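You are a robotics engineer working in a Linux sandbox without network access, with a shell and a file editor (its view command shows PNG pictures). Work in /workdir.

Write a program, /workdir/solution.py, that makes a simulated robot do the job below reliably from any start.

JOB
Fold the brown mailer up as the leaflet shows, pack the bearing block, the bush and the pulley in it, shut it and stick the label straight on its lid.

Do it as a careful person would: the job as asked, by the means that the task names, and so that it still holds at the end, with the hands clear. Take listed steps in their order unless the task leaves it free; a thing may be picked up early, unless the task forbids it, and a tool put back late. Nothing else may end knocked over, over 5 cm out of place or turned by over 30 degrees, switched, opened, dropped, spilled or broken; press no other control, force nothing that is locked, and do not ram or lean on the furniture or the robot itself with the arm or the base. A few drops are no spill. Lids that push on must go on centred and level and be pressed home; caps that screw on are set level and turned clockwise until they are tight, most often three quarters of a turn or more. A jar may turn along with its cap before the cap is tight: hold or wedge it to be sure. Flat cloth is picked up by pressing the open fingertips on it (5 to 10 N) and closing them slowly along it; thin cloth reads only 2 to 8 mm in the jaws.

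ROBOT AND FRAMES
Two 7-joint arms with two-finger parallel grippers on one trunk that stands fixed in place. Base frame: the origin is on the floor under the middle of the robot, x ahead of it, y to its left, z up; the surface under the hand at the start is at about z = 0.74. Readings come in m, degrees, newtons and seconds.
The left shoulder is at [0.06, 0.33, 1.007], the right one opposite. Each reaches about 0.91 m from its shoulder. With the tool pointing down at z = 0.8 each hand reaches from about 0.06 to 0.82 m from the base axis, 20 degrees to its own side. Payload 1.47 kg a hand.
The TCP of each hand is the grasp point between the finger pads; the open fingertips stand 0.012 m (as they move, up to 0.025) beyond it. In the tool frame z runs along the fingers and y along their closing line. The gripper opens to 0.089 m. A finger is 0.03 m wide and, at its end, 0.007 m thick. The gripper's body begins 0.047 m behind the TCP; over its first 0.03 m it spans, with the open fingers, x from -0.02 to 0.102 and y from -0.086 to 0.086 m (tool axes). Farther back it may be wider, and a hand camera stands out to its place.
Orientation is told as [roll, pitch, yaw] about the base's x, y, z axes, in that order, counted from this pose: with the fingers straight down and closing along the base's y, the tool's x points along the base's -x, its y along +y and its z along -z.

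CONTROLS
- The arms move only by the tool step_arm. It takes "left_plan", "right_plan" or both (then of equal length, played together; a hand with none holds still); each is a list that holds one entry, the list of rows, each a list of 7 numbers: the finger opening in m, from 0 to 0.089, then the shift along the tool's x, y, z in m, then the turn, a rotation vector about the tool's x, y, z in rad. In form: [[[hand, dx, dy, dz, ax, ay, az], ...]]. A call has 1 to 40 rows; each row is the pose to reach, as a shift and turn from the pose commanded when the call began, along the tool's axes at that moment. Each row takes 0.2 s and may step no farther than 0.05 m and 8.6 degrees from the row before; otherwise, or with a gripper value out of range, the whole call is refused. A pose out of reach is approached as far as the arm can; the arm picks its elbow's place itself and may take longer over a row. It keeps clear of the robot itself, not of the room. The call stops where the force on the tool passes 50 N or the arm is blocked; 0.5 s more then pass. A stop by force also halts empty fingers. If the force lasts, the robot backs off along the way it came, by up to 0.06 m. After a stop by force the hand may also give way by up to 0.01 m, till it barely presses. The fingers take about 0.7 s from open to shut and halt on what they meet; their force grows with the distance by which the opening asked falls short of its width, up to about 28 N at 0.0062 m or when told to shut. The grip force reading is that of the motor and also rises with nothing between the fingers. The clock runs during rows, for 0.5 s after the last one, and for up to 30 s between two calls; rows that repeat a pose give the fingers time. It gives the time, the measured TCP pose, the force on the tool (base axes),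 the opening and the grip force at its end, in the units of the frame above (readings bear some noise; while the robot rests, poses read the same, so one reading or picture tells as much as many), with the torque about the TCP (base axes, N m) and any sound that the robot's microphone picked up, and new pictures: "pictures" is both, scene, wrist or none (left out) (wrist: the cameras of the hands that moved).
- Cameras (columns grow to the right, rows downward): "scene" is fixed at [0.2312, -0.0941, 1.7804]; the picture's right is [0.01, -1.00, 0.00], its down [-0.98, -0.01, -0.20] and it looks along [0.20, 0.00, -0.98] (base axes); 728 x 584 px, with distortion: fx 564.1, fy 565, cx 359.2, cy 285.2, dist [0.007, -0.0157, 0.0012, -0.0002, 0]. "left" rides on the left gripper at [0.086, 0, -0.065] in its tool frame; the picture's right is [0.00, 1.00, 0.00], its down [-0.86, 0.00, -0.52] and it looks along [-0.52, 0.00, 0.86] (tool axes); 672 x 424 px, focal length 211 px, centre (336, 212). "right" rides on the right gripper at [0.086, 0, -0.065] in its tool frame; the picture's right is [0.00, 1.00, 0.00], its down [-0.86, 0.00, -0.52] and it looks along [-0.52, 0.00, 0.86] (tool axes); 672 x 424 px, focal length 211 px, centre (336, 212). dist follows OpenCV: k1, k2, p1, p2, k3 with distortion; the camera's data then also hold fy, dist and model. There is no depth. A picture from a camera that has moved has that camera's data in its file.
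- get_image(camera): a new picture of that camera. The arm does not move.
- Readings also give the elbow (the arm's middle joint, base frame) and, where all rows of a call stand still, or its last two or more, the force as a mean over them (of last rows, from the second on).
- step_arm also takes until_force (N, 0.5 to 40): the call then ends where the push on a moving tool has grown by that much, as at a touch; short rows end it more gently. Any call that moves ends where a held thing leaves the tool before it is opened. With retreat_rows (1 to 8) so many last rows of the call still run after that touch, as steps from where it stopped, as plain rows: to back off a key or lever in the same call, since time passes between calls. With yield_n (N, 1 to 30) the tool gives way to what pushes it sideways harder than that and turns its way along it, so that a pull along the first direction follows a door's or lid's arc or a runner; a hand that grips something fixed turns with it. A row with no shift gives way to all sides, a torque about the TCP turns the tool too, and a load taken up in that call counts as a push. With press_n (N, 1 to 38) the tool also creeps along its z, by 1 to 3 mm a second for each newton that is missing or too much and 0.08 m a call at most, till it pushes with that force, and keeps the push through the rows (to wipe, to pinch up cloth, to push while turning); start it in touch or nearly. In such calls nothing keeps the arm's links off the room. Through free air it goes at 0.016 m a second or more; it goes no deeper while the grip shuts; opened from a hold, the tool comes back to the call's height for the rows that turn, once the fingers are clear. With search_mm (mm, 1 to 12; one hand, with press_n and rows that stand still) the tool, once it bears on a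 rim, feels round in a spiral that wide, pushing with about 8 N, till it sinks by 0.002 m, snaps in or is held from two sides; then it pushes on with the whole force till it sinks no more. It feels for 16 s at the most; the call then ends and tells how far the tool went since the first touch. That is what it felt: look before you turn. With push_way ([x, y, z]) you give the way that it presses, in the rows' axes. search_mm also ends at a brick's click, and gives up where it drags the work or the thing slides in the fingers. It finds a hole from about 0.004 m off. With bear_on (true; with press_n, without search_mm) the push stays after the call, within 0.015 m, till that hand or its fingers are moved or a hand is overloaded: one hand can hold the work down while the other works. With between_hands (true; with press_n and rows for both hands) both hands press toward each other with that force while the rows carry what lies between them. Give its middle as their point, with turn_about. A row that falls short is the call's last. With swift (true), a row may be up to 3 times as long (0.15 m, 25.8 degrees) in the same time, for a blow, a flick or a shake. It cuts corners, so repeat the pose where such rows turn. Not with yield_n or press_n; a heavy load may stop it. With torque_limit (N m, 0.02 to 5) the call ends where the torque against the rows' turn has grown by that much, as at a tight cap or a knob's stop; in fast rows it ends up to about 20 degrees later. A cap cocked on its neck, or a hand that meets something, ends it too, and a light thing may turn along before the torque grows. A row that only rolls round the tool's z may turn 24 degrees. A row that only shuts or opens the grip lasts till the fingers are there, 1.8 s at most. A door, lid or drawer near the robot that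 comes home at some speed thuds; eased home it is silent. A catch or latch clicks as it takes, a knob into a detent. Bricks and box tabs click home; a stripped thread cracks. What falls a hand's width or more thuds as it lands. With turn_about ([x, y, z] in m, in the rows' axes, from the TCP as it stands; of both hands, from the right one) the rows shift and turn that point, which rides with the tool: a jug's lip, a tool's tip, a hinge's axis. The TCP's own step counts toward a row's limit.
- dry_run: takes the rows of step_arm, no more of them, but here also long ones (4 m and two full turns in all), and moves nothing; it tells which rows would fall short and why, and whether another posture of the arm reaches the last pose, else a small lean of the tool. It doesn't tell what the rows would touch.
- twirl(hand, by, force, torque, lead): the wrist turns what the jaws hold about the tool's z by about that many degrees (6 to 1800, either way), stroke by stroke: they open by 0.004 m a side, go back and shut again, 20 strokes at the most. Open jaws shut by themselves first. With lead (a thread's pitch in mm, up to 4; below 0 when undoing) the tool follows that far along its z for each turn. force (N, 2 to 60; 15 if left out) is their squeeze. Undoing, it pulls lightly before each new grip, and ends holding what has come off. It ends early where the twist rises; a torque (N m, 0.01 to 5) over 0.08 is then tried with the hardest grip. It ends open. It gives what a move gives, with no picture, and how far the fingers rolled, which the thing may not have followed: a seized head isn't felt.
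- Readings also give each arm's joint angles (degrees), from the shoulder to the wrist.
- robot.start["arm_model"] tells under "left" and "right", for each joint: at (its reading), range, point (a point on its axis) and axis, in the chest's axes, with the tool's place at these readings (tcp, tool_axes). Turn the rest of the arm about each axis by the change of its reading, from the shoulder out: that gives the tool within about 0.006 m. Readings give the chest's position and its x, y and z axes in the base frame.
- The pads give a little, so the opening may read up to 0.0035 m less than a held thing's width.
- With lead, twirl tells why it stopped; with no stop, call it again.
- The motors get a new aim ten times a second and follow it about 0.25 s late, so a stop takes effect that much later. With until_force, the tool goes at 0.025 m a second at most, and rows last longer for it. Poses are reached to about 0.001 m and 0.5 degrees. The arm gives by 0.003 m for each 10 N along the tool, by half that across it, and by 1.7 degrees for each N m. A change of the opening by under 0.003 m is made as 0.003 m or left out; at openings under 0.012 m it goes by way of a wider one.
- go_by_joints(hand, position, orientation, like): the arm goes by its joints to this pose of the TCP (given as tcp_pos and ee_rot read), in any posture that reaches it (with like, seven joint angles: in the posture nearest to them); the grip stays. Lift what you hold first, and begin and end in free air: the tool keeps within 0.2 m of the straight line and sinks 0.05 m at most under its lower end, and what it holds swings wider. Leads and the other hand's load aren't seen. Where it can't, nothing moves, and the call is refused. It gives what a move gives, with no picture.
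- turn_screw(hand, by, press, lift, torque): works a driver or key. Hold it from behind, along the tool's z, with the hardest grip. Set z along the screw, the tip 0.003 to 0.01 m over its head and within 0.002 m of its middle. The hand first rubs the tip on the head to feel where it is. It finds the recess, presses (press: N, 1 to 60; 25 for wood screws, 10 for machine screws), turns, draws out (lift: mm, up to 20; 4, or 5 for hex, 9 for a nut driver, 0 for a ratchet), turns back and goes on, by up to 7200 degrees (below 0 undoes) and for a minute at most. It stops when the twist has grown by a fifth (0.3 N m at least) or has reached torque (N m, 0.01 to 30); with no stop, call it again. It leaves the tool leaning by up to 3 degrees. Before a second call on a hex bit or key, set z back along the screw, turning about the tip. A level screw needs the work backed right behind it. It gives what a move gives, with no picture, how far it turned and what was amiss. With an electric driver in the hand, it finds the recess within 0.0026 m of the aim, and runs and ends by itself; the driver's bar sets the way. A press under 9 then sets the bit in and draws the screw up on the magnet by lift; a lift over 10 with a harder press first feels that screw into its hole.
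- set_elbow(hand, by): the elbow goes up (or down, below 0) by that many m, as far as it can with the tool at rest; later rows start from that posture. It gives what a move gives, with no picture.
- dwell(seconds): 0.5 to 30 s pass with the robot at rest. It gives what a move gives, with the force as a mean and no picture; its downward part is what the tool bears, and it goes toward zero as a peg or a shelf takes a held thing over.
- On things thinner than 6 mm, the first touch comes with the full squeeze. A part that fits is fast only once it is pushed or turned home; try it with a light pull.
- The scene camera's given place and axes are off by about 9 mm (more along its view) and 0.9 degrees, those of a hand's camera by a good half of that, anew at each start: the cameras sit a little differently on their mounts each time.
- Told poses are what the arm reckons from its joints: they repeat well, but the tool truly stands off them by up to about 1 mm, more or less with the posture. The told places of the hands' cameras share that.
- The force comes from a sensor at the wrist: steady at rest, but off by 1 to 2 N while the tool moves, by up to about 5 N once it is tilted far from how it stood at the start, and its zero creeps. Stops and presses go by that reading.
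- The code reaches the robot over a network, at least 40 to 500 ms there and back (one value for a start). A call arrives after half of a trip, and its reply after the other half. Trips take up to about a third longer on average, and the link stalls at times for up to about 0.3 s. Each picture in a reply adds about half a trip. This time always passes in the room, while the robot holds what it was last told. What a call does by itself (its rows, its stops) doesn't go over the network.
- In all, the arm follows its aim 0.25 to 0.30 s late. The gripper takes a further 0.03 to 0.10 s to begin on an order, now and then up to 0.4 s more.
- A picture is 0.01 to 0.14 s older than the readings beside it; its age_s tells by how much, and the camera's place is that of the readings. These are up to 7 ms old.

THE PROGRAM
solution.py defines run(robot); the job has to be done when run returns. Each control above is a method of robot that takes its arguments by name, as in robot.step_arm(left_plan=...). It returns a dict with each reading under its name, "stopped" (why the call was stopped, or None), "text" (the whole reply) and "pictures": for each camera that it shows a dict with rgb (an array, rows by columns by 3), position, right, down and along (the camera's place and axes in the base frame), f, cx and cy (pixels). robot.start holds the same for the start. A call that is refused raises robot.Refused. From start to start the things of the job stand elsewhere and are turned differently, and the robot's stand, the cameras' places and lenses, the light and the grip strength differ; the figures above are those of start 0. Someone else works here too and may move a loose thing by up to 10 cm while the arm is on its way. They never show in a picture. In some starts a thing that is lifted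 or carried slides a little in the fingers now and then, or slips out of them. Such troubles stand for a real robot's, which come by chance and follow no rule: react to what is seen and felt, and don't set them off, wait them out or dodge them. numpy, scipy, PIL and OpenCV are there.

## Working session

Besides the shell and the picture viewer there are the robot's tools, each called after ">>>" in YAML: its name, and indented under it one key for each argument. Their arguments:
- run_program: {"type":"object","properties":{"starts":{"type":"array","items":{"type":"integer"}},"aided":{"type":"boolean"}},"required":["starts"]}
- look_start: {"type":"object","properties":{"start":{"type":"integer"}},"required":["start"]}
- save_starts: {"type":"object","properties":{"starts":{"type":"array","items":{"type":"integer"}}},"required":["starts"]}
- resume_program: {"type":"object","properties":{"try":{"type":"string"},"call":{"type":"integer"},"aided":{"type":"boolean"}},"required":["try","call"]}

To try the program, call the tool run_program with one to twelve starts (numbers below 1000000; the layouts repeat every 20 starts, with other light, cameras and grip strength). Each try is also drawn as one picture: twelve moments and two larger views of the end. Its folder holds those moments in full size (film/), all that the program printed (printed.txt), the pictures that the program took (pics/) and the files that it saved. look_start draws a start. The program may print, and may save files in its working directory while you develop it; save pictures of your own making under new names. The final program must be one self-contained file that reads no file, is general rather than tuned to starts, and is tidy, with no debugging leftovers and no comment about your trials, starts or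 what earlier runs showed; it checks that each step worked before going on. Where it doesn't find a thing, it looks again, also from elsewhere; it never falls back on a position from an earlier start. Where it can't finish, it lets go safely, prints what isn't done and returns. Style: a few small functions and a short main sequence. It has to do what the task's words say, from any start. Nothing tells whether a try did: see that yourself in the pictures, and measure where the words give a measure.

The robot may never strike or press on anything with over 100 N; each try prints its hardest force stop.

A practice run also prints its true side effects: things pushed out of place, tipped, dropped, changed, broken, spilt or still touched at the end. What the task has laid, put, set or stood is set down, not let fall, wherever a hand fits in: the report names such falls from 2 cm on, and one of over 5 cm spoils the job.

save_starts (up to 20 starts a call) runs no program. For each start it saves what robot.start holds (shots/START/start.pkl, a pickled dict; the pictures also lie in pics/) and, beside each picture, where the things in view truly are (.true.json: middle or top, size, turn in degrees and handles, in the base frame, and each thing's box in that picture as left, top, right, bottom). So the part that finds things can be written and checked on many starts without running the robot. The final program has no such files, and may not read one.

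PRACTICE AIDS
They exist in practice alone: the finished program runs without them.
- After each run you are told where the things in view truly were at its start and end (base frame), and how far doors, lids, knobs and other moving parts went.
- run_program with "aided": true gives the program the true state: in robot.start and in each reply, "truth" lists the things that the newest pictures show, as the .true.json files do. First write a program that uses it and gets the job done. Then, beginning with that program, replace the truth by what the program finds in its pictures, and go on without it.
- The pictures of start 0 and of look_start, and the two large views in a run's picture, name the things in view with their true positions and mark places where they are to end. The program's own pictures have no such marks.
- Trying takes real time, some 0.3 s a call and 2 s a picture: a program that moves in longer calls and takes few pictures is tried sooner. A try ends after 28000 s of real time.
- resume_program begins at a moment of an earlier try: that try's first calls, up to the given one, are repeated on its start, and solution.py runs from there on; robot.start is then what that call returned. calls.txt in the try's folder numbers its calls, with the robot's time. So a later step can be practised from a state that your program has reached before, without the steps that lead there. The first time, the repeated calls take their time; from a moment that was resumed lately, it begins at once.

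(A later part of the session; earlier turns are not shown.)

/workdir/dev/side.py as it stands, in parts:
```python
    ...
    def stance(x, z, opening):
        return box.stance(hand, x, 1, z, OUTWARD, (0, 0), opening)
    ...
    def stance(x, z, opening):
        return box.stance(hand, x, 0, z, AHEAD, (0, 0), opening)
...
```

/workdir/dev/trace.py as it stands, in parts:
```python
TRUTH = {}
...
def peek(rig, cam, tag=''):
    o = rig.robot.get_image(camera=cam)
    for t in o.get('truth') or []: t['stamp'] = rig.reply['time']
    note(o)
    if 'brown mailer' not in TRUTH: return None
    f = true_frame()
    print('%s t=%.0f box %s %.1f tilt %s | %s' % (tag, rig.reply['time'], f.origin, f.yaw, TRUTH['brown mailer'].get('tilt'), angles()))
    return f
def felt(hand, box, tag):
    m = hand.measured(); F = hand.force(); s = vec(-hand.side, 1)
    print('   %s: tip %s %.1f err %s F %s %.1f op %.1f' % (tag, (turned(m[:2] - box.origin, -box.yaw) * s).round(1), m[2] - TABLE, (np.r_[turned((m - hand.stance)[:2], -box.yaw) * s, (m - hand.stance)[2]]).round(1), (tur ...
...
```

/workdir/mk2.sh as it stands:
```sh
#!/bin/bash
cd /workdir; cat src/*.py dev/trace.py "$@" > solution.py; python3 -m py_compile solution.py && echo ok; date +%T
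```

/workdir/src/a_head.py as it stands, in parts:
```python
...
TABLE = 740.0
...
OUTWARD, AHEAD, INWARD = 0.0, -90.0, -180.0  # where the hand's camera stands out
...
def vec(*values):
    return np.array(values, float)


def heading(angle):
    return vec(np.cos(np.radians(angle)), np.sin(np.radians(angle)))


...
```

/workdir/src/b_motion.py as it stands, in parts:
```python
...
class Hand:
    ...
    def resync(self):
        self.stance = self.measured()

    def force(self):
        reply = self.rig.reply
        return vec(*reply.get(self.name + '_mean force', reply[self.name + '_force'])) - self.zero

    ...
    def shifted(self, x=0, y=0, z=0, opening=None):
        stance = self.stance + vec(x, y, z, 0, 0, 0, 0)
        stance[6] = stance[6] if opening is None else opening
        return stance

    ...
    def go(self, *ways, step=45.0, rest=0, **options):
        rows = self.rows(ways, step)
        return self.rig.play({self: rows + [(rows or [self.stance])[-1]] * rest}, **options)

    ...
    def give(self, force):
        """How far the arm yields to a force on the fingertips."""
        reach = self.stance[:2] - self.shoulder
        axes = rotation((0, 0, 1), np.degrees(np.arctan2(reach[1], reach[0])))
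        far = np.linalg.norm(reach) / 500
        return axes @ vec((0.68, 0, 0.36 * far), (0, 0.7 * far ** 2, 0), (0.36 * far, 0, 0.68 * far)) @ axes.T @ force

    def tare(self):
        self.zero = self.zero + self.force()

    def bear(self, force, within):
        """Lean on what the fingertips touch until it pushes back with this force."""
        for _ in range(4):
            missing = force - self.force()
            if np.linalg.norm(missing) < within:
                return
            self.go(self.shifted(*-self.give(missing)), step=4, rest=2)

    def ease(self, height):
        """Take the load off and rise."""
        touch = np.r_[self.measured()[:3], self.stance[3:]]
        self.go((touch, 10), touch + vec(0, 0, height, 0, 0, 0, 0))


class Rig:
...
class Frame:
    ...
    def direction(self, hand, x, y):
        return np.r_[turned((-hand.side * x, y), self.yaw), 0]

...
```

>>> resume_program:
  try: "047_start16"
  call: 130
  aided: true

```text
start 16: the program ran to its end; ended at 245 s after 16 calls; force stops 0; side effects: ship box right back ear is still touched; ship box left inner is still touched; ship box right front ear is still touched; picture: runs/049_start16/film.png
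truly, at the start (base frame, m): brown mailer middle [0.513, 0.027, 0.741], turned 136.0 degrees; bearing block middle [0.321, 0.324, 0.748], turned 22.0 degrees; brown mailer inside top [0.51, 0.024, 0.743], turned 136.0 degrees; bush middle [0.435, 0.433, 0.748], turned 132.0 degrees; pulley middle [0.582, 0.345, 0.748], turned -136.0 degrees; label middle [0.416, -0.36, 0.815], turned -90.0 degrees; brown mailer left back ear middle [0.54, -0.116, 0.741], turned to 0.0 degrees (shut 90.0, open 0.0); brown mailer back wall middle [0.454, -0.035, 0.741], turned to -0.0 degrees (shut 90.0, open 0.0); brown mailer left lid wing middle [0.475, -0.171, 0.741], turned to 0.0 degrees (shut 90.0, open 0.0); brown mailer lid middle [0.396, -0.095, 0.741], turned to -0.0 degrees (shut 90.0, open 0.0); brown mailer left outer wall middle [0.607, -0.063, 0.741], turned to -0.0 degrees (shut 90.0, open 0.0); brown mailer left wall top middle [0.632, -0.087, 0.741], turned to 0.0 degrees (shut 90.0, open 0.0); brown mailer left inner wall middle [0.657, -0.111, 0.741], turned to 0.0 degrees (shut 90.0, open 0.0); brown mailer tuck flap middle [0.34, -0.153, 0.741], turned to -0.0 degrees (shut 90.0, open 0.0); brown mailer left front ear middle [0.657, 0.006, 0.741], turned to -0.0 degrees (shut 90.0, open 0.0); brown mailer right inner wall middle [0.369, 0.165, 0.741], turned to 0.0 degrees (shut 90.0, open 0.0)
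truly, at the end (base frame, m): brown mailer middle [0.477, 0.04, 0.741], turned 103.0 degrees; brown mailer inside top [0.473, 0.039, 0.743], turned 103.0 degrees; pulley middle [0.582, 0.345, 0.748], turned -136.0 degrees; label middle [0.416, -0.36, 0.815], turned -90.0 degrees; brown mailer left outer wall middle [0.499, -0.056, 0.773], turned to 89.8 degrees (shut 90.0, open 0.0); brown mailer left inner wall middle [0.496, -0.046, 0.777], turned to 110.9 degrees (shut 90.0, open 0.0); brown mailer left back ear middle [0.464, -0.061, 0.775], turned to 89.5 degrees (shut 90.0, open 0.0); brown mailer left front ear middle [0.527, -0.047, 0.771], turned to 89.5 degrees (shut 90.0, open 0.0); brown mailer left wall top middle [0.498, -0.053, 0.806], turned to 61.3 degrees (shut 90.0, open 0.0); brown mailer right back ear middle [0.419, 0.13, 0.775], turned to 74.3 degrees (shut 90.0, open 0.0); brown mailer right front ear middle [0.484, 0.141, 0.771], turned to 83.4 degrees (shut 90.0, open 0.0); brown mailer right outer wall middle [0.448, 0.166, 0.742], turned to 0.6 degrees (shut 90.0, open 0.0); brown mailer right lid wing middle [0.38, 0.131, 0.855], turned to -0.4 degrees (shut 90.0, open 0.0); brown mailer right wall top middle [0.44, 0.2, 0.742], turned to -0.0 degrees (shut 90.0, open 0.0); brown mailer back wall middle [0.419, 0.026, 0.773], turned to 80.9 degrees (shut 90.0, open 0.0); brown mailer left lid wing middle [0.43, -0.084, 0.855], turned to -0.1 degrees (shut 90.0, open 0.0)
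truly, parts that move: brown mailer left back ear turns from 90 (shut) to 0 (open) degrees: 0 at the start, 0 to 90 on the way, 89.5 at the end; brown mailer back wall turns from 90 (shut) to 0 (open) degrees: -0 at the start, -0 to 87.4 on the way, 80.9 at the end; brown mailer left lid wing turns from 90 (shut) to 0 (open) degrees: 0 at the start, -0.1 to 1 on the way, -0.1 at the end; brown mailer lid turns from 90 (shut) to 0 (open) degrees: -0 at the start, -0 to -0 on the way, -0 at the end; brown mailer left outer wall turns from 90 (shut) to 0 (open) degrees: -0 at the start, -0 to 90.5 on the way, 89.8 at the end; brown mailer left wall top turns from 90 (shut) to 0 (open) degrees: 0 at the start, 0 to 67.5 on the way, 61.3 at the end; brown mailer left inner wall turns from 90 (shut) to 0 (open) degrees: 0 at the start, 0 to 134.7 on the way, 110.9 at the end; brown mailer tuck flap turns from 90 (shut) to 0 (open) degrees: -0 at the start, -0 to -0 on the way, -0 at the end
start t=224 box [477.  41.] 103.3 tilt 0 | bw=87 fw=87 lbe=90 lfe=90 liw=135 llw=1 low=90 lwt=9 rbe=85 rfe=88 row=1
   pinched: tip [92.5  0.3] 30.7 err [-2.5  0.3 -0.3] F [-3.7  0.7] 0.4 op 14.9
      grip 17.8
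 t=228 box [477.  41.] 103.3 tilt 0 | bw=87 fw=87 lbe=90 lfe=90 liw=129 llw=1 low=90 lwt=40 rbe=85 rfe=87 row=1
   press 15: tip [95.4  0.4] 28.8 err [ 1.4 -5.4  8. ] F [ 1.8 -2.3] 12.1 op 9.2
      grip 11.8
 t=231 box [477.  41.] 103.3 tilt 0 | bw=87 fw=87 lbe=90 lfe=90 liw=121 llw=1 low=90 lwt=59 rbe=84 rfe=87 row=1
   press 22: tip [95.4  0.2] 27.8 err [-1.3 -7.4 13.3] F [0.8 0.5] 19.7 op 9.2
      grip 11.8
 t=233 box [477.  41.] 103.3 tilt 0 | bw=87 fw=87 lbe=90 lfe=90 liw=119 llw=1 low=90 lwt=61 rbe=84 rfe=87 row=1
   press 28: tip [95.5  1. ] 23.3 err [-2.8 -9.8 14.9] F [-1.  -3.7] 19.9 op 9.2
      grip 12.4
 t=236 box [477.  41.] 103.3 tilt 0 | bw=87 fw=87 lbe=90 lfe=90 liw=118 llw=1 low=90 lwt=61 rbe=84 rfe=87 row=1
   press 33: tip [95.6  2.7] 16.1 err [ -3.6 -10.1  15.3] F [-2.1 -4.6] 20.7 op 9.2
      grip 12.4
 t=238 box [477.  40.] 103.3 tilt 0 | bw=87 fw=87 lbe=90 lfe=90 liw=118 low=90 lwt=62 rbe=84 rfe=86 row=1
   press 38: tip [96.6  5.4] 5.7 err [ -3.2 -10.2  15. ] F [-1.1 -4.7] 20.8 op 9.2
      grip 12.5
 t=241 box [477.  40.] 102.8 tilt 0 | bw=84 fw=91 lbe=90 lfe=90 liw=112 low=90 lwt=68 rbe=76 rfe=84
opened t=244 box [477.  40.] 102.8 tilt 0 | bw=81 fw=91 lbe=90 lfe=90 liw=111 low=90 lwt=61 rbe=74 rfe=83
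```

```bash
cd /workdir; sed -n '120,127p' runs/047_start16/calls.txt; cat > dev/m3.py <<'EOF'
def run(robot):
    rig = Rig(robot); L, R = rig.left, rig.right
    box = peek(rig, 'left', 'start')
    hand = R
    def st(x, z, opening, lean):
        # inner finger's pad-side tip corner at (x, z)
        s = box.stance(hand, x + opening / 2 * heading(lean)[0], 0, 0, AHEAD, (lean, 0), opening)
        s[2] = TABLE + z - opening / 2 * heading(lean)[1]
        return s
    hand.go(st(205, 140, 22, 15), st(205, 55, 22, 15), rest=2); hand.tare()
    hand.go(*[st(x, z, 22, 15) for x, z in ((175, 62), (150, 78), (125, 88), (105, 88), (96, 83), (91, 78))], step=16, rest=2)
    felt(hand, box, 'over'); peek(hand.rig, hand.name, '')
    for x, z, op, lean in ((90, 72, 22, 12), (89, 66, 22, 10), (88, 60, 20, 8), (87, 52, 18, 4), (87, 42, 15, 0), (87, 30, 14, 0), (92, 24, 6, 0)):
        hand.go(st(x, z, op, lean), step=4, rest=2)
        felt(hand, box, 'roll %d %d' % (x, z))
        peek(hand.rig, hand.name, '')
    hand.go(hand.shifted(opening=25), rest=3)
    peek(hand.rig, hand.name, 'opened')
EOF
./mk2.sh dev/side.py dev/m3.py
```

```text
120 208.8 s get_image
121 211.6 s step_arm
122 211.8 s get_image
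123 213.5 s step_arm
124 213.8 s get_image
125 216.1 s step_arm
126 220.3 s step_arm
127 220.6 s get_image
ok
09:17:15
```

>>> resume_program:
  try: "047_start16"
  call: 123
  aided: true

```text
start 16: the program ran to its end; ended at 238 s after 21 calls; force stops 0; side effects: ship box right front ear is still touched; ship box right back ear is still touched; ship box left inner is still touched; picture: runs/050_start16/film.png
truly, at the start (base frame, m): brown mailer middle [0.513, 0.027, 0.741], turned 136.0 degrees; bearing block middle [0.321, 0.324, 0.748], turned 22.0 degrees; brown mailer inside top [0.51, 0.024, 0.743], turned 136.0 degrees; bush middle [0.435, 0.433, 0.748], turned 132.0 degrees; pulley middle [0.582, 0.345, 0.748], turned -136.0 degrees; label middle [0.416, -0.36, 0.815], turned -90.0 degrees; brown mailer left back ear middle [0.54, -0.116, 0.741], turned to 0.0 degrees (shut 90.0, open 0.0); brown mailer back wall middle [0.454, -0.035, 0.741], turned to -0.0 degrees (shut 90.0, open 0.0); brown mailer left lid wing middle [0.475, -0.171, 0.741], turned to 0.0 degrees (shut 90.0, open 0.0); brown mailer lid middle [0.396, -0.095, 0.741], turned to -0.0 degrees (shut 90.0, open 0.0); brown mailer left outer wall middle [0.607, -0.063, 0.741], turned to -0.0 degrees (shut 90.0, open 0.0); brown mailer left wall top middle [0.632, -0.087, 0.741], turned to 0.0 degrees (shut 90.0, open 0.0); brown mailer left inner wall middle [0.657, -0.111, 0.741], turned to 0.0 degrees (shut 90.0, open 0.0); brown mailer tuck flap middle [0.34, -0.153, 0.741], turned to -0.0 degrees (shut 90.0, open 0.0); brown mailer left front ear middle [0.657, 0.006, 0.741], turned to -0.0 degrees (shut 90.0, open 0.0); brown mailer right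 inner wall middle [0.369, 0.165, 0.741], turned to 0.0 degrees (shut 90.0, open 0.0)
truly, at the end (base frame, m): brown mailer middle [0.477, 0.041, 0.741], turned 103.0 degrees; brown mailer inside top [0.473, 0.04, 0.743], turned 103.0 degrees; pulley middle [0.582, 0.345, 0.748], turned -136.0 degrees; label middle [0.416, -0.36, 0.815], turned -90.0 degrees; brown mailer left inner wall middle [0.497, -0.043, 0.779], turned to 122.0 degrees (shut 90.0, open 0.0); brown mailer left outer wall middle [0.5, -0.055, 0.773], turned to 90.0 degrees (shut 90.0, open 0.0); brown mailer left wall top middle [0.499, -0.053, 0.807], turned to 43.1 degrees (shut 90.0, open 0.0); brown mailer left front ear middle [0.532, -0.044, 0.774], turned to 89.5 degrees (shut 90.0, open 0.0); brown mailer left back ear middle [0.466, -0.06, 0.774], turned to 89.5 degrees (shut 90.0, open 0.0); brown mailer right back ear middle [0.421, 0.128, 0.774], turned to 83.3 degrees (shut 90.0, open 0.0); brown mailer right front ear middle [0.488, 0.142, 0.774], turned to 87.8 degrees (shut 90.0, open 0.0); brown mailer right outer wall middle [0.447, 0.167, 0.742], turned to 0.8 degrees (shut 90.0, open 0.0); brown mailer right lid wing middle [0.383, 0.132, 0.856], turned to -0.4 degrees (shut 90.0, open 0.0); brown mailer left lid wing middle [0.435, -0.083, 0.856], turned to 1.0 degrees (shut 90.0, open 0.0); brown mailer right wall top middle [0.439, 0.201, 0.742], turned to -0.0 degrees (shut 90.0, open 0.0); brown mailer front wall middle [0.533, 0.054, 0.773], turned to 83.9 degrees (shut 90.0, open 0.0)
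truly, parts that move: brown mailer left back ear turns from 90 (shut) to 0 (open) degrees: 0 at the start, 0 to 90 on the way, 89.5 at the end; brown mailer back wall turns from 90 (shut) to 0 (open) degrees: -0 at the start, -0 to 89.3 on the way, 82.9 at the end; brown mailer left lid wing turns from 90 (shut) to 0 (open) degrees: 0 at the start, 0 to 1.1 on the way, 1 at the end; brown mailer lid turns from 90 (shut) to 0 (open) degrees: -0 at the start, -6.9 to -0 on the way, -1.4 at the end; brown mailer left outer wall turns from 90 (shut) to 0 (open) degrees: -0 at the start, -0 to 90.4 on the way, 90 at the end; brown mailer left wall top turns from 90 (shut) to 0 (open) degrees: 0 at the start, -0.9 to 53.9 on the way, 43.1 at the end; brown mailer left inner wall turns from 90 (shut) to 0 (open) degrees: 0 at the start, 0 to 135.2 on the way, 122 at the end; brown mailer tuck flap turns from 90 (shut) to 0 (open) degrees: -0 at the start, -0 to -0 on the way, -0 at the end
start t=214 box [477.  41.] 103.3 tilt 0 | bw=87 fw=87 lbe=79 liw=39 llw=1 lwt=1 lid=-1 rbe=86 rfe=89 riw=25 row=1
   over: tip [101.2  -0.6] 76.2 err [-0.4 -0.6  1.1] F [0.7 0.9] 2.4 op 21.5
 t=219 box [477.  41.] 103.2 tilt 0 | bw=87 fw=87 lbe=88 lfe=88 liw=71 llw=1 low=80 lwt=9 lid=-1 rbe=86 rfe=88 riw=25 row=1
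   roll 90 72: tip [101.1  -0.7] 71.2 err [ 0.3 -0.7  1.5] F [0.8 1.3] 3.7 op 21.5
 t=221 box [477.  41.] 103.3 tilt 0 | bw=87 fw=87 lbe=88 lfe=88 liw=83 llw=1 low=79 lwt=11 lid=-1 rbe=85 rfe=88 riw=25 row=1
   roll 89 66: tip [100.   -0.7] 66.4 err [ 0.2 -0.7  2.4] F [0.8 0.7] 3.9 op 21.5
 t=223 box [477.  41.] 103.3 tilt 0 | bw=87 fw=87 lbe=88 lfe=88 liw=96 llw=1 low=80 lwt=11 lid=-1 rbe=85 rfe=88 riw=25 row=1
  >> t=226 stopped in row 4 (right hand): the held thing left the tool; the commanded pose is now the measured one
   roll 88 60: tip [97.6 -0.7] 60.7 err [-0.3 -0.7  2.1] F [0.5 0.2] 4.5 op 18.5
 t=226 box [477.  41.] 103.2 tilt 0 | bw=83 fw=87 lbe=88 lfe=88 liw=116 llw=1 low=83 lwt=8 lid=-1 rbe=84 rfe=88 riw=25 row=1
   roll 87 52: tip [93.9 -1.1] 54.3 err [-2.  -1.1  3. ] F [-1.4  0.5] 5.4 op 18.5
 t=229 box [477.  41.] 103.3 tilt 0 | bw=83 fw=87 lbe=89 lfe=89 liw=132 llw=1 low=89 lwt=10 lid=-1 rbe=84 rfe=88 riw=25 row=1
   roll 87 42: tip [91.2 -2.2] 47.8 err [-3.3 -2.2  5.8] F [-1.7  1.3] 9.9 op 16.5
 t=231 box [477.  41.] 103.3 tilt 0 | bw=83 fw=84 lbe=90 lfe=90 liw=135 llw=1 low=90 lwt=17 lid=-1 rbe=84 rfe=88 riw=25 row=1
   roll 87 30: tip [92.3 -3.5] 37.0 err [-1.7 -3.5  7. ] F [0.6 0.7] 12.3 op 15.5
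 t=233 box [477.  41.] 103.3 tilt 0 | bw=83 fw=84 lbe=90 lfe=90 liw=128 llw=1 low=90 lwt=38 lid=-1 rbe=84 rfe=88 riw=25 row=1
   roll 92 24: tip [94.5 -3.5] 33.5 err [-0.5 -3.5  9.5] F [1.9 3.2] 16.6 op 10.9
 t=235 box [477.  41.] 103.3 tilt 0 | bw=83 fw=84 lbe=90 lfe=90 liw=123 llw=1 low=90 lwt=54 lid=-1 rbe=84 rfe=88 riw=25 row=1
opened t=238 box [477.  41.] 103.3 tilt 0 | bw=83 fw=84 lbe=90 lfe=90 liw=122 llw=1 low=90 lwt=43 lid=-1 rbe=83 rfe=88 riw=25 row=1
```

```bash
cd /workdir; cat > dev/m3.py <<'EOF'
def pry_flap(hand, box, shrink):
    lean, opening = 10, 30
    def stance(lift, length, up=0.0):
        # pad-side corner of the outer finger
        s = box.stance(hand, 98.3 + length * heading(lift)[0] - opening / 2 * heading(lean)[0], 0, 0, AHEAD, (lean, 0), opening)
        s[2] = TABLE + length * heading(lift)[1] + up + (opening / 2 + 7) * heading(lean)[1]
        return s
    def push(lift, force):
        return force * (heading(lift)[0] * box.direction(hand, 1, 0) + vec(0, 0, heading(lift)[1]))
    hand.go(stance(0, 139, 80), stance(0, 139, 10), rest=2)
    hand.tare()
    hand.go((stance(0, 139, -0.5), 6), (stance(0, 132, -0.5), 2.5))
    hand.bear(push(0, 5) + vec(0, 0, 1), 1.0)
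    felt(hand, box, 'bite')
    offset = hand.stance[:3] - stance(0, 131)[:3] + hand.give(push(0, 5))
    print(offset)
    for a, r, f in ((3, 131, 5), (7, 130.5, 4.5), (12, 129.3, 4), (20, 128, 3.5), (30, 127.5, 3), (42, 127.5, 3)):
        hand.go(stance(a, r - shrink * min(1, a / 12)) + np.r_[offset - hand.give(push(a, f)), 0, 0, 0, 0], step=8, rest=2)
        felt(hand, box, 'lift %d' % a)
        if a > 8: peek(hand.rig, hand.name, ''); 
    hand.go(stance(42, 135, 3), stance(35, 150, 3), stance(0, 150, 60))
    peek(hand.rig, hand.name, 'let go')
def run(robot):
    rig = Rig(robot); L, R = rig.left, rig.right
    box = peek(rig, 'right', 'start')
    for shrink in (-1, 1):
        pry_flap(R, box, shrink)
        if TRUTH['brown mailer left outer wall']['now'] > 4: break
EOF
./mk2.sh dev/side.py dev/m3.py
```

```text
ok
09:20:55
```

>>> resume_program:
  try: "039_start16"
  call: 65
  aided: true

```text
start 16: the program ran to its end; ended at 164 s after 35 calls; force stops 0; side effects: ship box is still touched; picture: runs/051_start16/film.png
truly, at the start (base frame, m): brown mailer middle [0.513, 0.027, 0.741], turned 136.0 degrees; bearing block middle [0.321, 0.324, 0.748], turned 22.0 degrees; brown mailer inside top [0.51, 0.024, 0.743], turned 136.0 degrees; bush middle [0.435, 0.433, 0.748], turned 132.0 degrees; pulley middle [0.582, 0.345, 0.748], turned -136.0 degrees; label middle [0.416, -0.36, 0.815], turned -90.0 degrees; brown mailer left back ear middle [0.54, -0.116, 0.741], turned to 0.0 degrees (shut 90.0, open 0.0); brown mailer back wall middle [0.454, -0.035, 0.741], turned to -0.0 degrees (shut 90.0, open 0.0); brown mailer left lid wing middle [0.475, -0.171, 0.741], turned to 0.0 degrees (shut 90.0, open 0.0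); brown mailer lid middle [0.396, -0.095, 0.741], turned to -0.0 degrees (shut 90.0, open 0.0); brown mailer left outer wall middle [0.607, -0.063, 0.741], turned to -0.0 degrees (shut 90.0, open 0.0); brown mailer left wall top middle [0.632, -0.087, 0.741], turned to 0.0 degrees (shut 90.0, open 0.0); brown mailer left inner wall middle [0.657, -0.111, 0.741], turned to 0.0 degrees (shut 90.0, open 0.0); brown mailer tuck flap middle [0.34, -0.153, 0.741], turned to -0.0 degrees (shut 90.0, open 0.0); brown mailer left front ear middle [0.657, 0.006, 0.741], turned to -0.0 degrees (shut 90.0, open 0.0); brown mailer right inner wall middle [0.369, 0.165, 0.741], turned to 0.0 degrees (shut 90.0, open 0.0)
truly, at the end (base frame, m): brown mailer middle [0.478, 0.041, 0.741], turned 103.0 degrees; bearing block middle [0.321, 0.324, 0.748], turned 22.0 degrees; brown mailer inside top [0.474, 0.04, 0.743], turned 103.0 degrees; pulley middle [0.582, 0.345, 0.748], turned -136.0 degrees; label middle [0.416, -0.36, 0.815], turned -90.0 degrees; brown mailer right outer wall middle [0.448, 0.167, 0.742], turned to 0.1 degrees (shut 90.0, open 0.0); brown mailer front wall middle [0.541, 0.056, 0.771], turned to 68.7 degrees (shut 90.0, open 0.0); brown mailer back wall middle [0.411, 0.025, 0.769], turned to 62.0 degrees (shut 90.0, open 0.0); brown mailer right front ear middle [0.514, 0.172, 0.769], turned to -1.3 degrees (shut 90.0, open 0.0); brown mailer right back ear middle [0.384, 0.141, 0.768], turned to -0.9 degrees (shut 90.0, open 0.0); brown mailer left inner wall middle [0.523, -0.153, 0.742], turned to -1.6 degrees (shut 90.0, open 0.0); brown mailer right wall top middle [0.44, 0.201, 0.742], turned to -0.5 degrees (shut 90.0, open 0.0); brown mailer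 left wall top middle [0.516, -0.12, 0.742], turned to 1.2 degrees (shut 90.0, open 0.0); brown mailer left outer wall middle [0.508, -0.086, 0.742], turned to 0.5 degrees (shut 90.0, open 0.0); brown mailer lid middle [0.375, 0.017, 0.845], turned to 3.1 degrees (shut 90.0, open 0.0); brown mailer right lid wing middle [0.35, 0.124, 0.845], turned to 0.1 degrees (shut 90.0, open 0.0)
truly, parts that move: brown mailer left back ear turns from 90 (shut) to 0 (open) degrees: 0 at the start, 0 to 75.4 on the way, 75.4 at the end; brown mailer back wall turns from 90 (shut) to 0 (open) degrees: -0 at the start, -0 to 62.1 on the way, 62 at the end; brown mailer left lid wing turns from 90 (shut) to 0 (open) degrees: 0 at the start, 0 to 1.1 on the way, 1.1 at the end; brown mailer lid turns from 90 (shut) to 0 (open) degrees: -0 at the start, -0 to 3.2 on the way, 3.1 at the end; brown mailer left outer wall turns from 90 (shut) to 0 (open) degrees: -0 at the start, -0 to 10.2 on the way, 0.5 at the end; brown mailer left wall top turns from 90 (shut) to 0 (open) degrees: 0 at the start, -0.9 to 13.1 on the way, 1.2 at the end; brown mailer left inner wall turns from 90 (shut) to 0 (open) degrees: 0 at the start, -1.6 to 12.7 on the way, -1.6 at the end; brown mailer tuck flap turns from 90 (shut) to 0 (open) degrees: -0 at the start, -0 to -0 on the way, -0 at the end
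start t=122 box [478.  41.] 103.3 tilt 0 | bw=62 fw=69 lbe=75 lfe=77 lid=3 rbe=-1 rfe=-1
   bite: tip [213.3  -0.2] 3.4 err [ 3.2 -0.9  0.4] F [ 4.7 -0.6] 1.2 op 30.7
[-0.9   0.83 -1.07]
   lift 3: tip [213.1   0.2] 10.5 err [ 2.9 -0.6  0.8] F [ 4.6 -0.6] 0.8 op 30.7
   lift 7: tip [212.1   0.2] 18.8 err [ 2.5 -0.7  0.3] F [ 4.2 -0.9] 0.9 op 30.7
   lift 12: tip [209.5   0.4] 30.3 err [ 2.2 -0.6  0.8] F [ 3.8 -0.5] 0.7 op 30.4
 t=134 box [478.  41.] 103.3 tilt 0 | bw=62 fw=69 lbe=75 lfe=77 liw=6 low=6 lwt=6 lid=3 rbe=-1 rfe=-1
   lift 20: tip [203.7   0.4] 46.8 err [ 2.1 -0.7  0.6] F [3.7 0.2] 1.0 op 30.4
 t=137 box [478.  41.] 103.3 tilt 0 | bw=62 fw=69 lbe=75 lfe=77 liw=9 low=10 lwt=10 lid=3 rbe=-1 rfe=-1
   lift 30: tip [192.1   0.9] 66.3 err [ 0.1 -0.3  0.2] F [0.2 0.6] 0.5 op 30.0
 t=139 box [478.  41.] 103.3 tilt 0 | bw=62 fw=69 lbe=75 lfe=77 liw=-1 llw=1 low=1 lwt=-1 lid=3 rbe=-1 rfe=-1
   lift 42: tip [176.8   1.1] 87.8 err [ 0.2 -0.3  0.3] F [0.4 0.5] 0.4 op 30.0
 t=141 box [478.  41.] 103.3 tilt 0 | bw=62 fw=69 lbe=75 lfe=77 liw=-1 llw=1 low=1 lwt=-1 lid=3 rbe=-1 rfe=-1
let go t=143 box [478.  41.] 103.3 tilt 0 | bw=62 fw=69 lbe=75 lfe=77 liw=-1 llw=1 low=1 lwt=-1 lid=3 rbe=-1 rfe=-1
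   bite: tip [213.   0.] 3.4 err [ 3.6 -0.5  0.6] F [ 5. -0.] 1.7 op 30.7
[-0.91  1.49 -1.2 ]
   lift 3: tip [212.6   0.3] 9.8 err [ 3.6 -0.4  0.3] F [ 5.1 -0.5] 0.8 op 30.7
   lift 7: tip [211.2   0.1] 18.6 err [ 3.4 -0.6  0.3] F [ 5.2 -1. ] 0.8 op 30.7
   lift 12: tip [208.3   0.2] 29.1 err [ 3.6 -0.7  0.2] F [ 4.9 -0.2] 1.3 op 30.7
 t=156 box [478.  41.] 103.3 tilt 0 | bw=62 fw=69 lbe=75 lfe=77 liw=9 llw=1 low=2 lwt=9 lid=3 rbe=-1 rfe=-1
   lift 20: tip [202.    0.2] 46.3 err [ 3.  -0.7  0.9] F [ 4.5 -0.3] 1.5 op 30.7
 t=158 box [478.  41.] 103.3 tilt 0 | bw=62 fw=69 lbe=75 lfe=77 liw=13 llw=1 low=7 lwt=13 lid=3 rbe=-1 rfe=-1
   lift 30: tip [189.8   1.1] 65.1 err [0.1 0.1 0.1] F [-0.2  0.6] 0.7 op 30.0
 t=160 box [478.  41.] 103.3 tilt 0 | bw=62 fw=69 lbe=75 lfe=77 liw=-2 llw=1 lwt=1 lid=3 rbe=-1 rfe=-1
   lift 42: tip [174.6   1.9] 86.0 err [ 0.2  0.6 -0. ] F [-0.3  0.4] 0.3 op 30.0
 t=162 box [478.  41.] 103.3 tilt 0 | bw=62 fw=69 lbe=75 lfe=77 liw=-2 llw=1 lwt=1 lid=3 rbe=-1 rfe=-1
let go t=164 box [478.  41.] 103.3 tilt 0 | bw=62 fw=69 lbe=75 lfe=77 liw=-2 llw=1 lwt=1 lid=3 rbe=-1 rfe=-1
```

```bash
cd /workdir; cat > dev/m3.py <<'EOF'
def pry_flap(hand, box, force):
    def stance(lift, out=0.0, up=0.0):
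        return box.stance(hand, 98.3 + 10 + 88 * heading(lift)[0], -50.2 - 5.5 - out, 88 * heading(lift)[1] + up, OUTWARD)
    push = force * box.direction(hand, 0, -1)
    hand.go(stance(0, 8, 80), stance(0, 8, 10), rest=2)
    hand.tare()
    hand.go((stance(0, 8, -0.7), 6), (stance(0, 0, -0.7), 2.5))
    hand.bear(push + vec(0, 0, 2), 1.0)
    felt(hand, box, 'bite')
    offset = hand.stance[:3] - stance(0)[:3]
    print(offset)
    for a in (3, 8, 16, 26, 36, 46):
        hand.go(stance(a) + np.r_[offset, 0, 0, 0, 0], step=8, rest=2)
        felt(hand, box, 'lift %d' % a)
        if a > 8: peek(hand.rig, 'left', ''); 
    hand.go(stance(46, 10), stance(46, 30, 20))
    peek(hand.rig, hand.name, 'let go')
def run(robot):
    rig = Rig(robot); L, R = rig.left, rig.right
    box = peek(rig, 'right', 'start')
    R.go(box.stance(R, 200, -70, 100, OUTWARD))
    pry_flap(R, box, 6)
EOF
./mk2.sh dev/side.py dev/m3.py
```

```text
ok
09:23:49
```

>>> resume_program:
  try: "039_start16"
  call: 65
  aided: true

```text
start 16: the program ran to its end; ended at 147 s after 20 calls; force stops 0; side effects: ship box is still touched; picture: runs/052_start16/film.png
truly, at the start (base frame, m): brown mailer middle [0.513, 0.027, 0.741], turned 136.0 degrees; bearing block middle [0.321, 0.324, 0.748], turned 22.0 degrees; brown mailer inside top [0.51, 0.024, 0.743], turned 136.0 degrees; bush middle [0.435, 0.433, 0.748], turned 132.0 degrees; pulley middle [0.582, 0.345, 0.748], turned -136.0 degrees; label middle [0.416, -0.36, 0.815], turned -90.0 degrees; brown mailer left back ear middle [0.54, -0.116, 0.741], turned to 0.0 degrees (shut 90.0, open 0.0); brown mailer back wall middle [0.454, -0.035, 0.741], turned to -0.0 degrees (shut 90.0, open 0.0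); brown mailer left lid wing middle [0.475, -0.171, 0.741], turned to 0.0 degrees (shut 90.0, open 0.0); brown mailer lid middle [0.396, -0.095, 0.741], turned to -0.0 degrees (shut 90.0, open 0.0); brown mailer left outer wall middle [0.607, -0.063, 0.741], turned to -0.0 degrees (shut 90.0, open 0.0); brown mailer left wall top middle [0.632, -0.087, 0.741], turned to 0.0 degrees (shut 90.0, open 0.0); brown mailer left inner wall middle [0.657, -0.111, 0.741], turned to 0.0 degrees (shut 90.0, open 0.0); brown mailer tuck flap middle [0.34, -0.153, 0.741], turned to -0.0 degrees (shut 90.0, open 0.0); brown mailer left front ear middle [0.657, 0.006, 0.741], turned to -0.0 degrees (shut 90.0, open 0.0); brown mailer right inner wall middle [0.369, 0.165, 0.741], turned to 0.0 degrees (shut 90.0, open 0.0)
truly, at the end (base frame, m): brown mailer middle [0.477, 0.04, 0.741], turned 103.0 degrees; brown mailer inside top [0.473, 0.039, 0.743], turned 103.0 degrees; label middle [0.416, -0.36, 0.815], turned -90.0 degrees; brown mailer right outer wall middle [0.448, 0.167, 0.742], turned to 0.1 degrees (shut 90.0, open 0.0); brown mailer front wall middle [0.541, 0.055, 0.771], turned to 68.7 degrees (shut 90.0, open 0.0); brown mailer back wall middle [0.41, 0.025, 0.769], turned to 62.1 degrees (shut 90.0, open 0.0); brown mailer right front ear middle [0.515, 0.171, 0.769], turned to -1.3 degrees (shut 90.0, open 0.0); brown mailer right back ear middle [0.384, 0.141, 0.768], turned to -0.9 degrees (shut 90.0, open 0.0); brown mailer left front ear middle [0.541, -0.048, 0.778], turned to 76.6 degrees (shut 90.0, open 0.0); brown mailer right wall top middle [0.441, 0.201, 0.742], turned to -0.5 degrees (shut 90.0, open 0.0); brown mailer left wall top middle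 [0.513, -0.121, 0.742], turned to -0.1 degrees (shut 90.0, open 0.0); brown mailer left inner wall middle [0.52, -0.154, 0.742], turned to 0.1 degrees (shut 90.0, open 0.0); brown mailer lid middle [0.374, 0.017, 0.845], turned to 3.1 degrees (shut 90.0, open 0.0); brown mailer left outer wall middle [0.505, -0.087, 0.742], turned to 0.0 degrees (shut 90.0, open 0.0); brown mailer right inner wall middle [0.433, 0.235, 0.742], turned to 0.4 degrees (shut 90.0, open 0.0); brown mailer left back ear middle [0.452, -0.069, 0.779], turned to 75.4 degrees (shut 90.0, open 0.0)
truly, parts that move: brown mailer left back ear turns from 90 (shut) to 0 (open) degrees: 0 at the start, 0 to 75.4 on the way, 75.4 at the end; brown mailer back wall turns from 90 (shut) to 0 (open) degrees: -0 at the start, -0 to 62.1 on the way, 62.1 at the end; brown mailer left lid wing turns from 90 (shut) to 0 (open) degrees: 0 at the start, 0 to 0 on the way, 0 at the end; brown mailer lid turns from 90 (shut) to 0 (open) degrees: -0 at the start, -0 to 3.2 on the way, 3.1 at the end; brown mailer left outer wall turns from 90 (shut) to 0 (open) degrees: -0 at the start, -0 to 0.1 on the way, 0 at the end; brown mailer left wall top turns from 90 (shut) to 0 (open) degrees: 0 at the start, -0.1 to 0 on the way, -0.1 at the end; brown mailer left inner wall turns from 90 (shut) to 0 (open) degrees: 0 at the start, 0 to 0.1 on the way, 0.1 at the end; brown mailer tuck flap turns from 90 (shut) to 0 (open) degrees: -0 at the start, -0 to -0 on the way, -0 at the end
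start t=122 box [478.  41.] 103.3 tilt 0 | bw=62 fw=69 lbe=75 lfe=77 lid=3 rbe=-1 rfe=-1
   bite: tip [197.2 -54.3] -0.1 err [ 0.1 -3.   2.8] F [ 0.6 -4.7] 2.4 op 0.0
[-4.13 -1.79 -2.93]
   lift 3: tip [196.9 -50.8] 2.5 err [-0.1  0.4  0.8] F [ 0.3 -0.5] 1.8 op 0.0
   lift 8: tip [196.1 -50.9] 9.3 err [-0.2  0.3 -0. ] F [0.1 0.3] 0.4 op 0.0
   lift 16: tip [193.8 -50.9] 21.3 err [ 0.1  0.3 -0. ] F [0.3 0.3] 0.4 op 0.0
 t=139 box [477.  40.] 102.7 tilt 0 | bw=62 fw=69 lbe=75 lfe=77 lid=3 rbe=-1 rfe=-1
   lift 26: tip [188.5 -51.3] 35.6 err [ 0.3 -0.  -0. ] F [0.3 0.3] 0.2 op 0.0
 t=141 box [477.  40.] 102.7 tilt 0 | bw=62 fw=69 lbe=75 lfe=77 lid=3 rbe=-1 rfe=-1
   lift 36: tip [180.8 -51.1] 48.2 err [ 0.5  0.1 -0.6] F [0.2 0.2] 0.2 op 0.0
 t=143 box [477.  40.] 102.7 tilt 0 | bw=62 fw=69 lbe=75 lfe=77 lid=3 rbe=-1 rfe=-1
   lift 46: tip [169.8 -51.6] 60.4 err [-0.4 -0.3  0. ] F [0.4 0.1] 0.2 op 0.0
 t=145 box [477.  40.] 102.7 tilt 0 | bw=62 fw=69 lbe=75 lfe=77 lid=3 rbe=-1 rfe=-1
let go t=146 box [477.  40.] 102.7 tilt 0 | bw=62 fw=69 lbe=75 lfe=77 lid=3 rbe=-1 rfe=-1
```

```bash
cd /workdir; cat > dev/side.py <<'EOF'
def corner_stance(hand, box, x, z, opening, lean, finger):
    """Stance with the pad's tip of the outer (1) or inner (-1) finger at (x, z)."""
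    cos, sin = heading(lean)
    stance = box.stance(hand, x - finger * opening / 2 * cos, 0, 0, AHEAD, (lean, 0), opening)
    stance[2] += z + finger * opening / 2 * sin - (7 + opening / 2) * abs(sin)
    return stance
def lift_flap(hand, box, force=8, angle=54):
    def stance(lift, out=0.0, up=0.0):
        return corner_stance(hand, box, 165 + 64.3 * heading(lift)[0] + out, 64.3 * heading(lift)[1] + 0.6 + up, 24, 10, 1)
    def push(lift):
        return force * (heading(lift)[0] * box.direction(hand, 1, 0) + vec(0, 0, heading(lift)[1]))
    hand.go(stance(0, 8, 80), stance(0, 8, 10), rest=2)
    hand.tare()
    hand.go((stance(0, 8), 6), (stance(0, 1), 2.5))
    hand.bear(push(0) + vec(0, 0, 1.5), 1.3)
    felt(hand, box, 'bite')
    offset = hand.stance[:3] - stance(0)[:3] + hand.give(push(0))
    hand.go(*[stance(a) + np.r_[offset - hand.give(push(0.6 * a)), 0, 0, 0, 0] for a in np.linspace(0, angle, 7)[1:]], step=12, rest=2)
    felt(hand, box, 'pried'); peek(hand.rig, hand.name, '')
    hand.go(stance(angle, 4, 4), stance(angle, 18, 10), stance(0, 10, 25))
    peek(hand.rig, hand.name, 'rest')
    def scoop(lift, r):
        return corner_stance(hand, box, 98.3 + r * heading(lift)[0] - 4.5, r * heading(lift)[1] - 11, 36, 20, 1)
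    hand.go(scoop(7, 140), (scoop(7, 130), 5))
    for a, r in ((15, 128), (25, 126), (35, 125), (48, 122)):
        hand.go(scoop(a, r), step=10, rest=2)
        felt(hand, box, 'scoop'); peek(hand.rig, hand.name, '')
    hand.go(scoop(35, 127), scoop(20, 135), scoop(20, 150), hand.shifted(z=40))
    peek(hand.rig, hand.name, 'lifted')
def draw_walls(hand, box):
    def stance(x, z, opening, lean):
        return box.stance(hand, x, 1, z, OUTWARD, (0, -lean), opening)
    hand.go(stance(103, 110, 66, 0), stance(103, 74, 66, 0), rest=2)
    hand.tare()
    hand.go(*[stance(*a) for a in ((103, 61, 66, 0), (100, 57, 48, 2), (96, 52, 30, 5), (92, 47, 13, 9))], step=4, rest=2)
    felt(hand, box, 'draw')
    hand.bear(vec(0, 0, 16), 4)
    felt(hand, box, 'drawn'); peek(hand.rig, hand.name, '')
def roll_side(hand, box):
    st = lambda x, z, op, lean: corner_stance(hand, box, x + 7 * heading(lean)[0], z - 7 * heading(lean)[1], op, lean, -1)
    hand.go(st(235, 110, 23, 15), st(230, 28, 23, 22), rest=2); hand.tare()
    hand.go(*[st(x, z, 23, 22) for x, z in ((205, 32), (185, 45), (160, 66), (135, 81), (110, 88))], step=16, rest=2)
    felt(hand, box, 'up'); peek(hand.rig, hand.name, '')
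    for a in ((97, 88, 23, 20), (87, 86, 23, 18), (79, 81, 23, 15), (74, 73, 23, 12), (72, 62, 23, 8), (72, 48, 23, 4), (73, 34, 21, 0), (80, 30, 14, 0), (86, 24, 4, 0)):
        hand.go(st(*a), step=5, rest=2)
        felt(hand, box, 'roll %d %d' % a[:2])
        peek(hand.rig, hand.name, '')
    hand.go(hand.shifted(opening=25), rest=3)
    peek(hand.rig, hand.name, 'opened')
def unload(hand, height):
    hand.stance[:3] -= hand.give(hand.force()); hand.ease(height); hand.go(rest=2); hand.resync()
EOF
cat > dev/m3.py <<'EOF'
def run(robot):
    rig = Rig(robot); L, R = rig.left, rig.right
    box = peek(rig, 'right', 'start')
    lift_flap(R, box)
EOF
./mk2.sh dev/side.py dev/m3.py
```

```text
ok
09:28:02
```

>>> resume_program:
  try: "039_start16"
  call: 65
  aided: true

```text
start 16: the program ran to its end; ended at 146 s after 20 calls; force stops 0; side effects: ship box is still touched; picture: runs/053_start16/film.png
truly, at the start (base frame, m): brown mailer middle [0.513, 0.027, 0.741], turned 136.0 degrees; bearing block middle [0.321, 0.324, 0.748], turned 22.0 degrees; brown mailer inside top [0.51, 0.024, 0.743], turned 136.0 degrees; bush middle [0.435, 0.433, 0.748], turned 132.0 degrees; pulley middle [0.582, 0.345, 0.748], turned -136.0 degrees; label middle [0.416, -0.36, 0.815], turned -90.0 degrees; brown mailer left back ear middle [0.54, -0.116, 0.741], turned to 0.0 degrees (shut 90.0, open 0.0); brown mailer back wall middle [0.454, -0.035, 0.741], turned to -0.0 degrees (shut 90.0, open 0.0); brown mailer left lid wing middle [0.475, -0.171, 0.741], turned to 0.0 degrees (shut 90.0, open 0.0); brown mailer lid middle [0.396, -0.095, 0.741], turned to -0.0 degrees (shut 90.0, open 0.0); brown mailer left outer wall middle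 [0.607, -0.063, 0.741], turned to -0.0 degrees (shut 90.0, open 0.0); brown mailer left wall top middle [0.632, -0.087, 0.741], turned to 0.0 degrees (shut 90.0, open 0.0); brown mailer left inner wall middle [0.657, -0.111, 0.741], turned to 0.0 degrees (shut 90.0, open 0.0); brown mailer tuck flap middle [0.34, -0.153, 0.741], turned to -0.0 degrees (shut 90.0, open 0.0); brown mailer left front ear middle [0.657, 0.006, 0.741], turned to -0.0 degrees (shut 90.0, open 0.0); brown mailer right inner wall middle [0.369, 0.165, 0.741], turned to 0.0 degrees (shut 90.0, open 0.0)
truly, at the end (base frame, m): brown mailer middle [0.478, 0.041, 0.741], turned 103.0 degrees; brown mailer inside top [0.474, 0.04, 0.743], turned 103.0 degrees; bush middle [0.435, 0.433, 0.748], turned 132.0 degrees; pulley middle [0.582, 0.345, 0.748], turned -136.0 degrees; label middle [0.416, -0.36, 0.815], turned -90.0 degrees; brown mailer right outer wall middle [0.448, 0.167, 0.742], turned to 0.1 degrees (shut 90.0, open 0.0); brown mailer front wall middle [0.542, 0.056, 0.771], turned to 68.7 degrees (shut 90.0, open 0.0); brown mailer back wall middle [0.411, 0.025, 0.769], turned to 62.1 degrees (shut 90.0, open 0.0); brown mailer right front ear middle [0.514, 0.172, 0.769], turned to -1.3 degrees (shut 90.0, open 0.0); brown mailer right back ear middle [0.384, 0.141, 0.768], turned to -0.9 degrees (shut 90.0, open 0.0); brown mailer right wall top middle [0.44, 0.201, 0.742], turned to -0.5 degrees (shut 90.0, open 0.0); brown mailer left inner wall middle [0.523, -0.148, 0.768], turned to 16.8 degrees (shut 90.0, open 0.0); brown mailer left lid wing middle [0.401, -0.091, 0.845], turned to 1.1 degrees (shut 90.0, open 0.0); brown mailer left front ear middle [0.543, -0.047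, 0.778], turned to 76.6 degrees (shut 90.0, open 0.0); brown mailer left back ear middle [0.455, -0.068, 0.779], turned to 75.4 degrees (shut 90.0, open 0.0); brown mailer left wall top middle [0.516, -0.119, 0.752], turned to 4.9 degrees (shut 90.0, open 0.0)
truly, parts that move: brown mailer left back ear turns from 90 (shut) to 0 (open) degrees: 0 at the start, 0 to 75.4 on the way, 75.4 at the end; brown mailer back wall turns from 90 (shut) to 0 (open) degrees: -0 at the start, -0 to 62.1 on the way, 62.1 at the end; brown mailer left lid wing turns from 90 (shut) to 0 (open) degrees: 0 at the start, 0 to 1.1 on the way, 1.1 at the end; brown mailer lid turns from 90 (shut) to 0 (open) degrees: -0 at the start, -0 to 3.2 on the way, 3.1 at the end; brown mailer left outer wall turns from 90 (shut) to 0 (open) degrees: -0 at the start, -0 to 25.2 on the way, 25.2 at the end; brown mailer left wall top turns from 90 (shut) to 0 (open) degrees: 0 at the start, 0 to 16.8 on the way, 4.9 at the end; brown mailer left inner wall turns from 90 (shut) to 0 (open) degrees: 0 at the start, 0 to 38.9 on the way, 16.8 at the end; brown mailer tuck flap turns from 90 (shut) to 0 (open) degrees: -0 at the start, -0 to -0 on the way, -0 at the end
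start t=122 box [478.  41.] 103.3 tilt 0 | bw=62 fw=69 lbe=75 lfe=77 lid=3 rbe=-1 rfe=-1
   bite: tip [216.   -0.2] 2.8 err [ 5.3 -1.2  0.6] F [6.8 0.3] 1.9 op 25.1
   pried: tip [189.3   0.1] 54.9 err [ 4.1 -2.4  3.6] F [5.5 0.1] 5.2 op 24.8
 t=131 box [478.  41.] 103.3 tilt 0 | bw=62 fw=69 lbe=75 lfe=77 liw=39 llw=1 lwt=17 lid=3 rbe=-1 rfe=-1
rest t=133 box [478.  41.] 103.3 tilt 0 | bw=62 fw=69 lbe=75 lfe=77 liw=15 llw=1 lwt=2 lid=3 rbe=-1 rfe=-1
   scoop: tip [201.   -0.1] 28.1 err [ 0.4 -0.1 -0.2] F [1.3 0.4] 0.8 op 36.3
 t=136 box [478.  41.] 103.3 tilt 0 | bw=62 fw=69 lbe=75 lfe=77 liw=20 llw=1 low=2 lwt=7 lid=3 rbe=-1 rfe=-1
   scoop: tip [191.4  -0.4] 48.7 err [ 0.3 -0.4  0.3] F [1.2 1. ] 0.5 op 36.3
 t=139 box [478.  41.] 103.3 tilt 0 | bw=62 fw=69 lbe=75 lfe=77 liw=25 llw=1 low=8 lwt=10 lid=3 rbe=-1 rfe=-1
   scoop: tip [179.2  -0. ] 67.4 err [-0.1 -0.   0.6] F [1.  0.8] 0.4 op 36.3
 t=141 box [478.  41.] 103.3 tilt 0 | bw=62 fw=69 lbe=75 lfe=77 liw=29 llw=1 low=15 lwt=12 lid=3 rbe=-1 rfe=-1
   scoop: tip [159.4  -0.3] 86.2 err [ 0.9 -0.3  0.4] F [1.7 0.9] 0.8 op 36.3
 t=143 box [478.  41.] 103.3 tilt 0 | bw=62 fw=69 lbe=75 lfe=77 liw=33 llw=1 low=25 lwt=14 lid=3 rbe=-1 rfe=-1
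lifted t=145 box [478.  41.] 103.3 tilt 0 | bw=62 fw=69 lbe=75 lfe=77 liw=17 llw=1 low=25 lwt=5 lid=3 rbe=-1 rfe=-1
```

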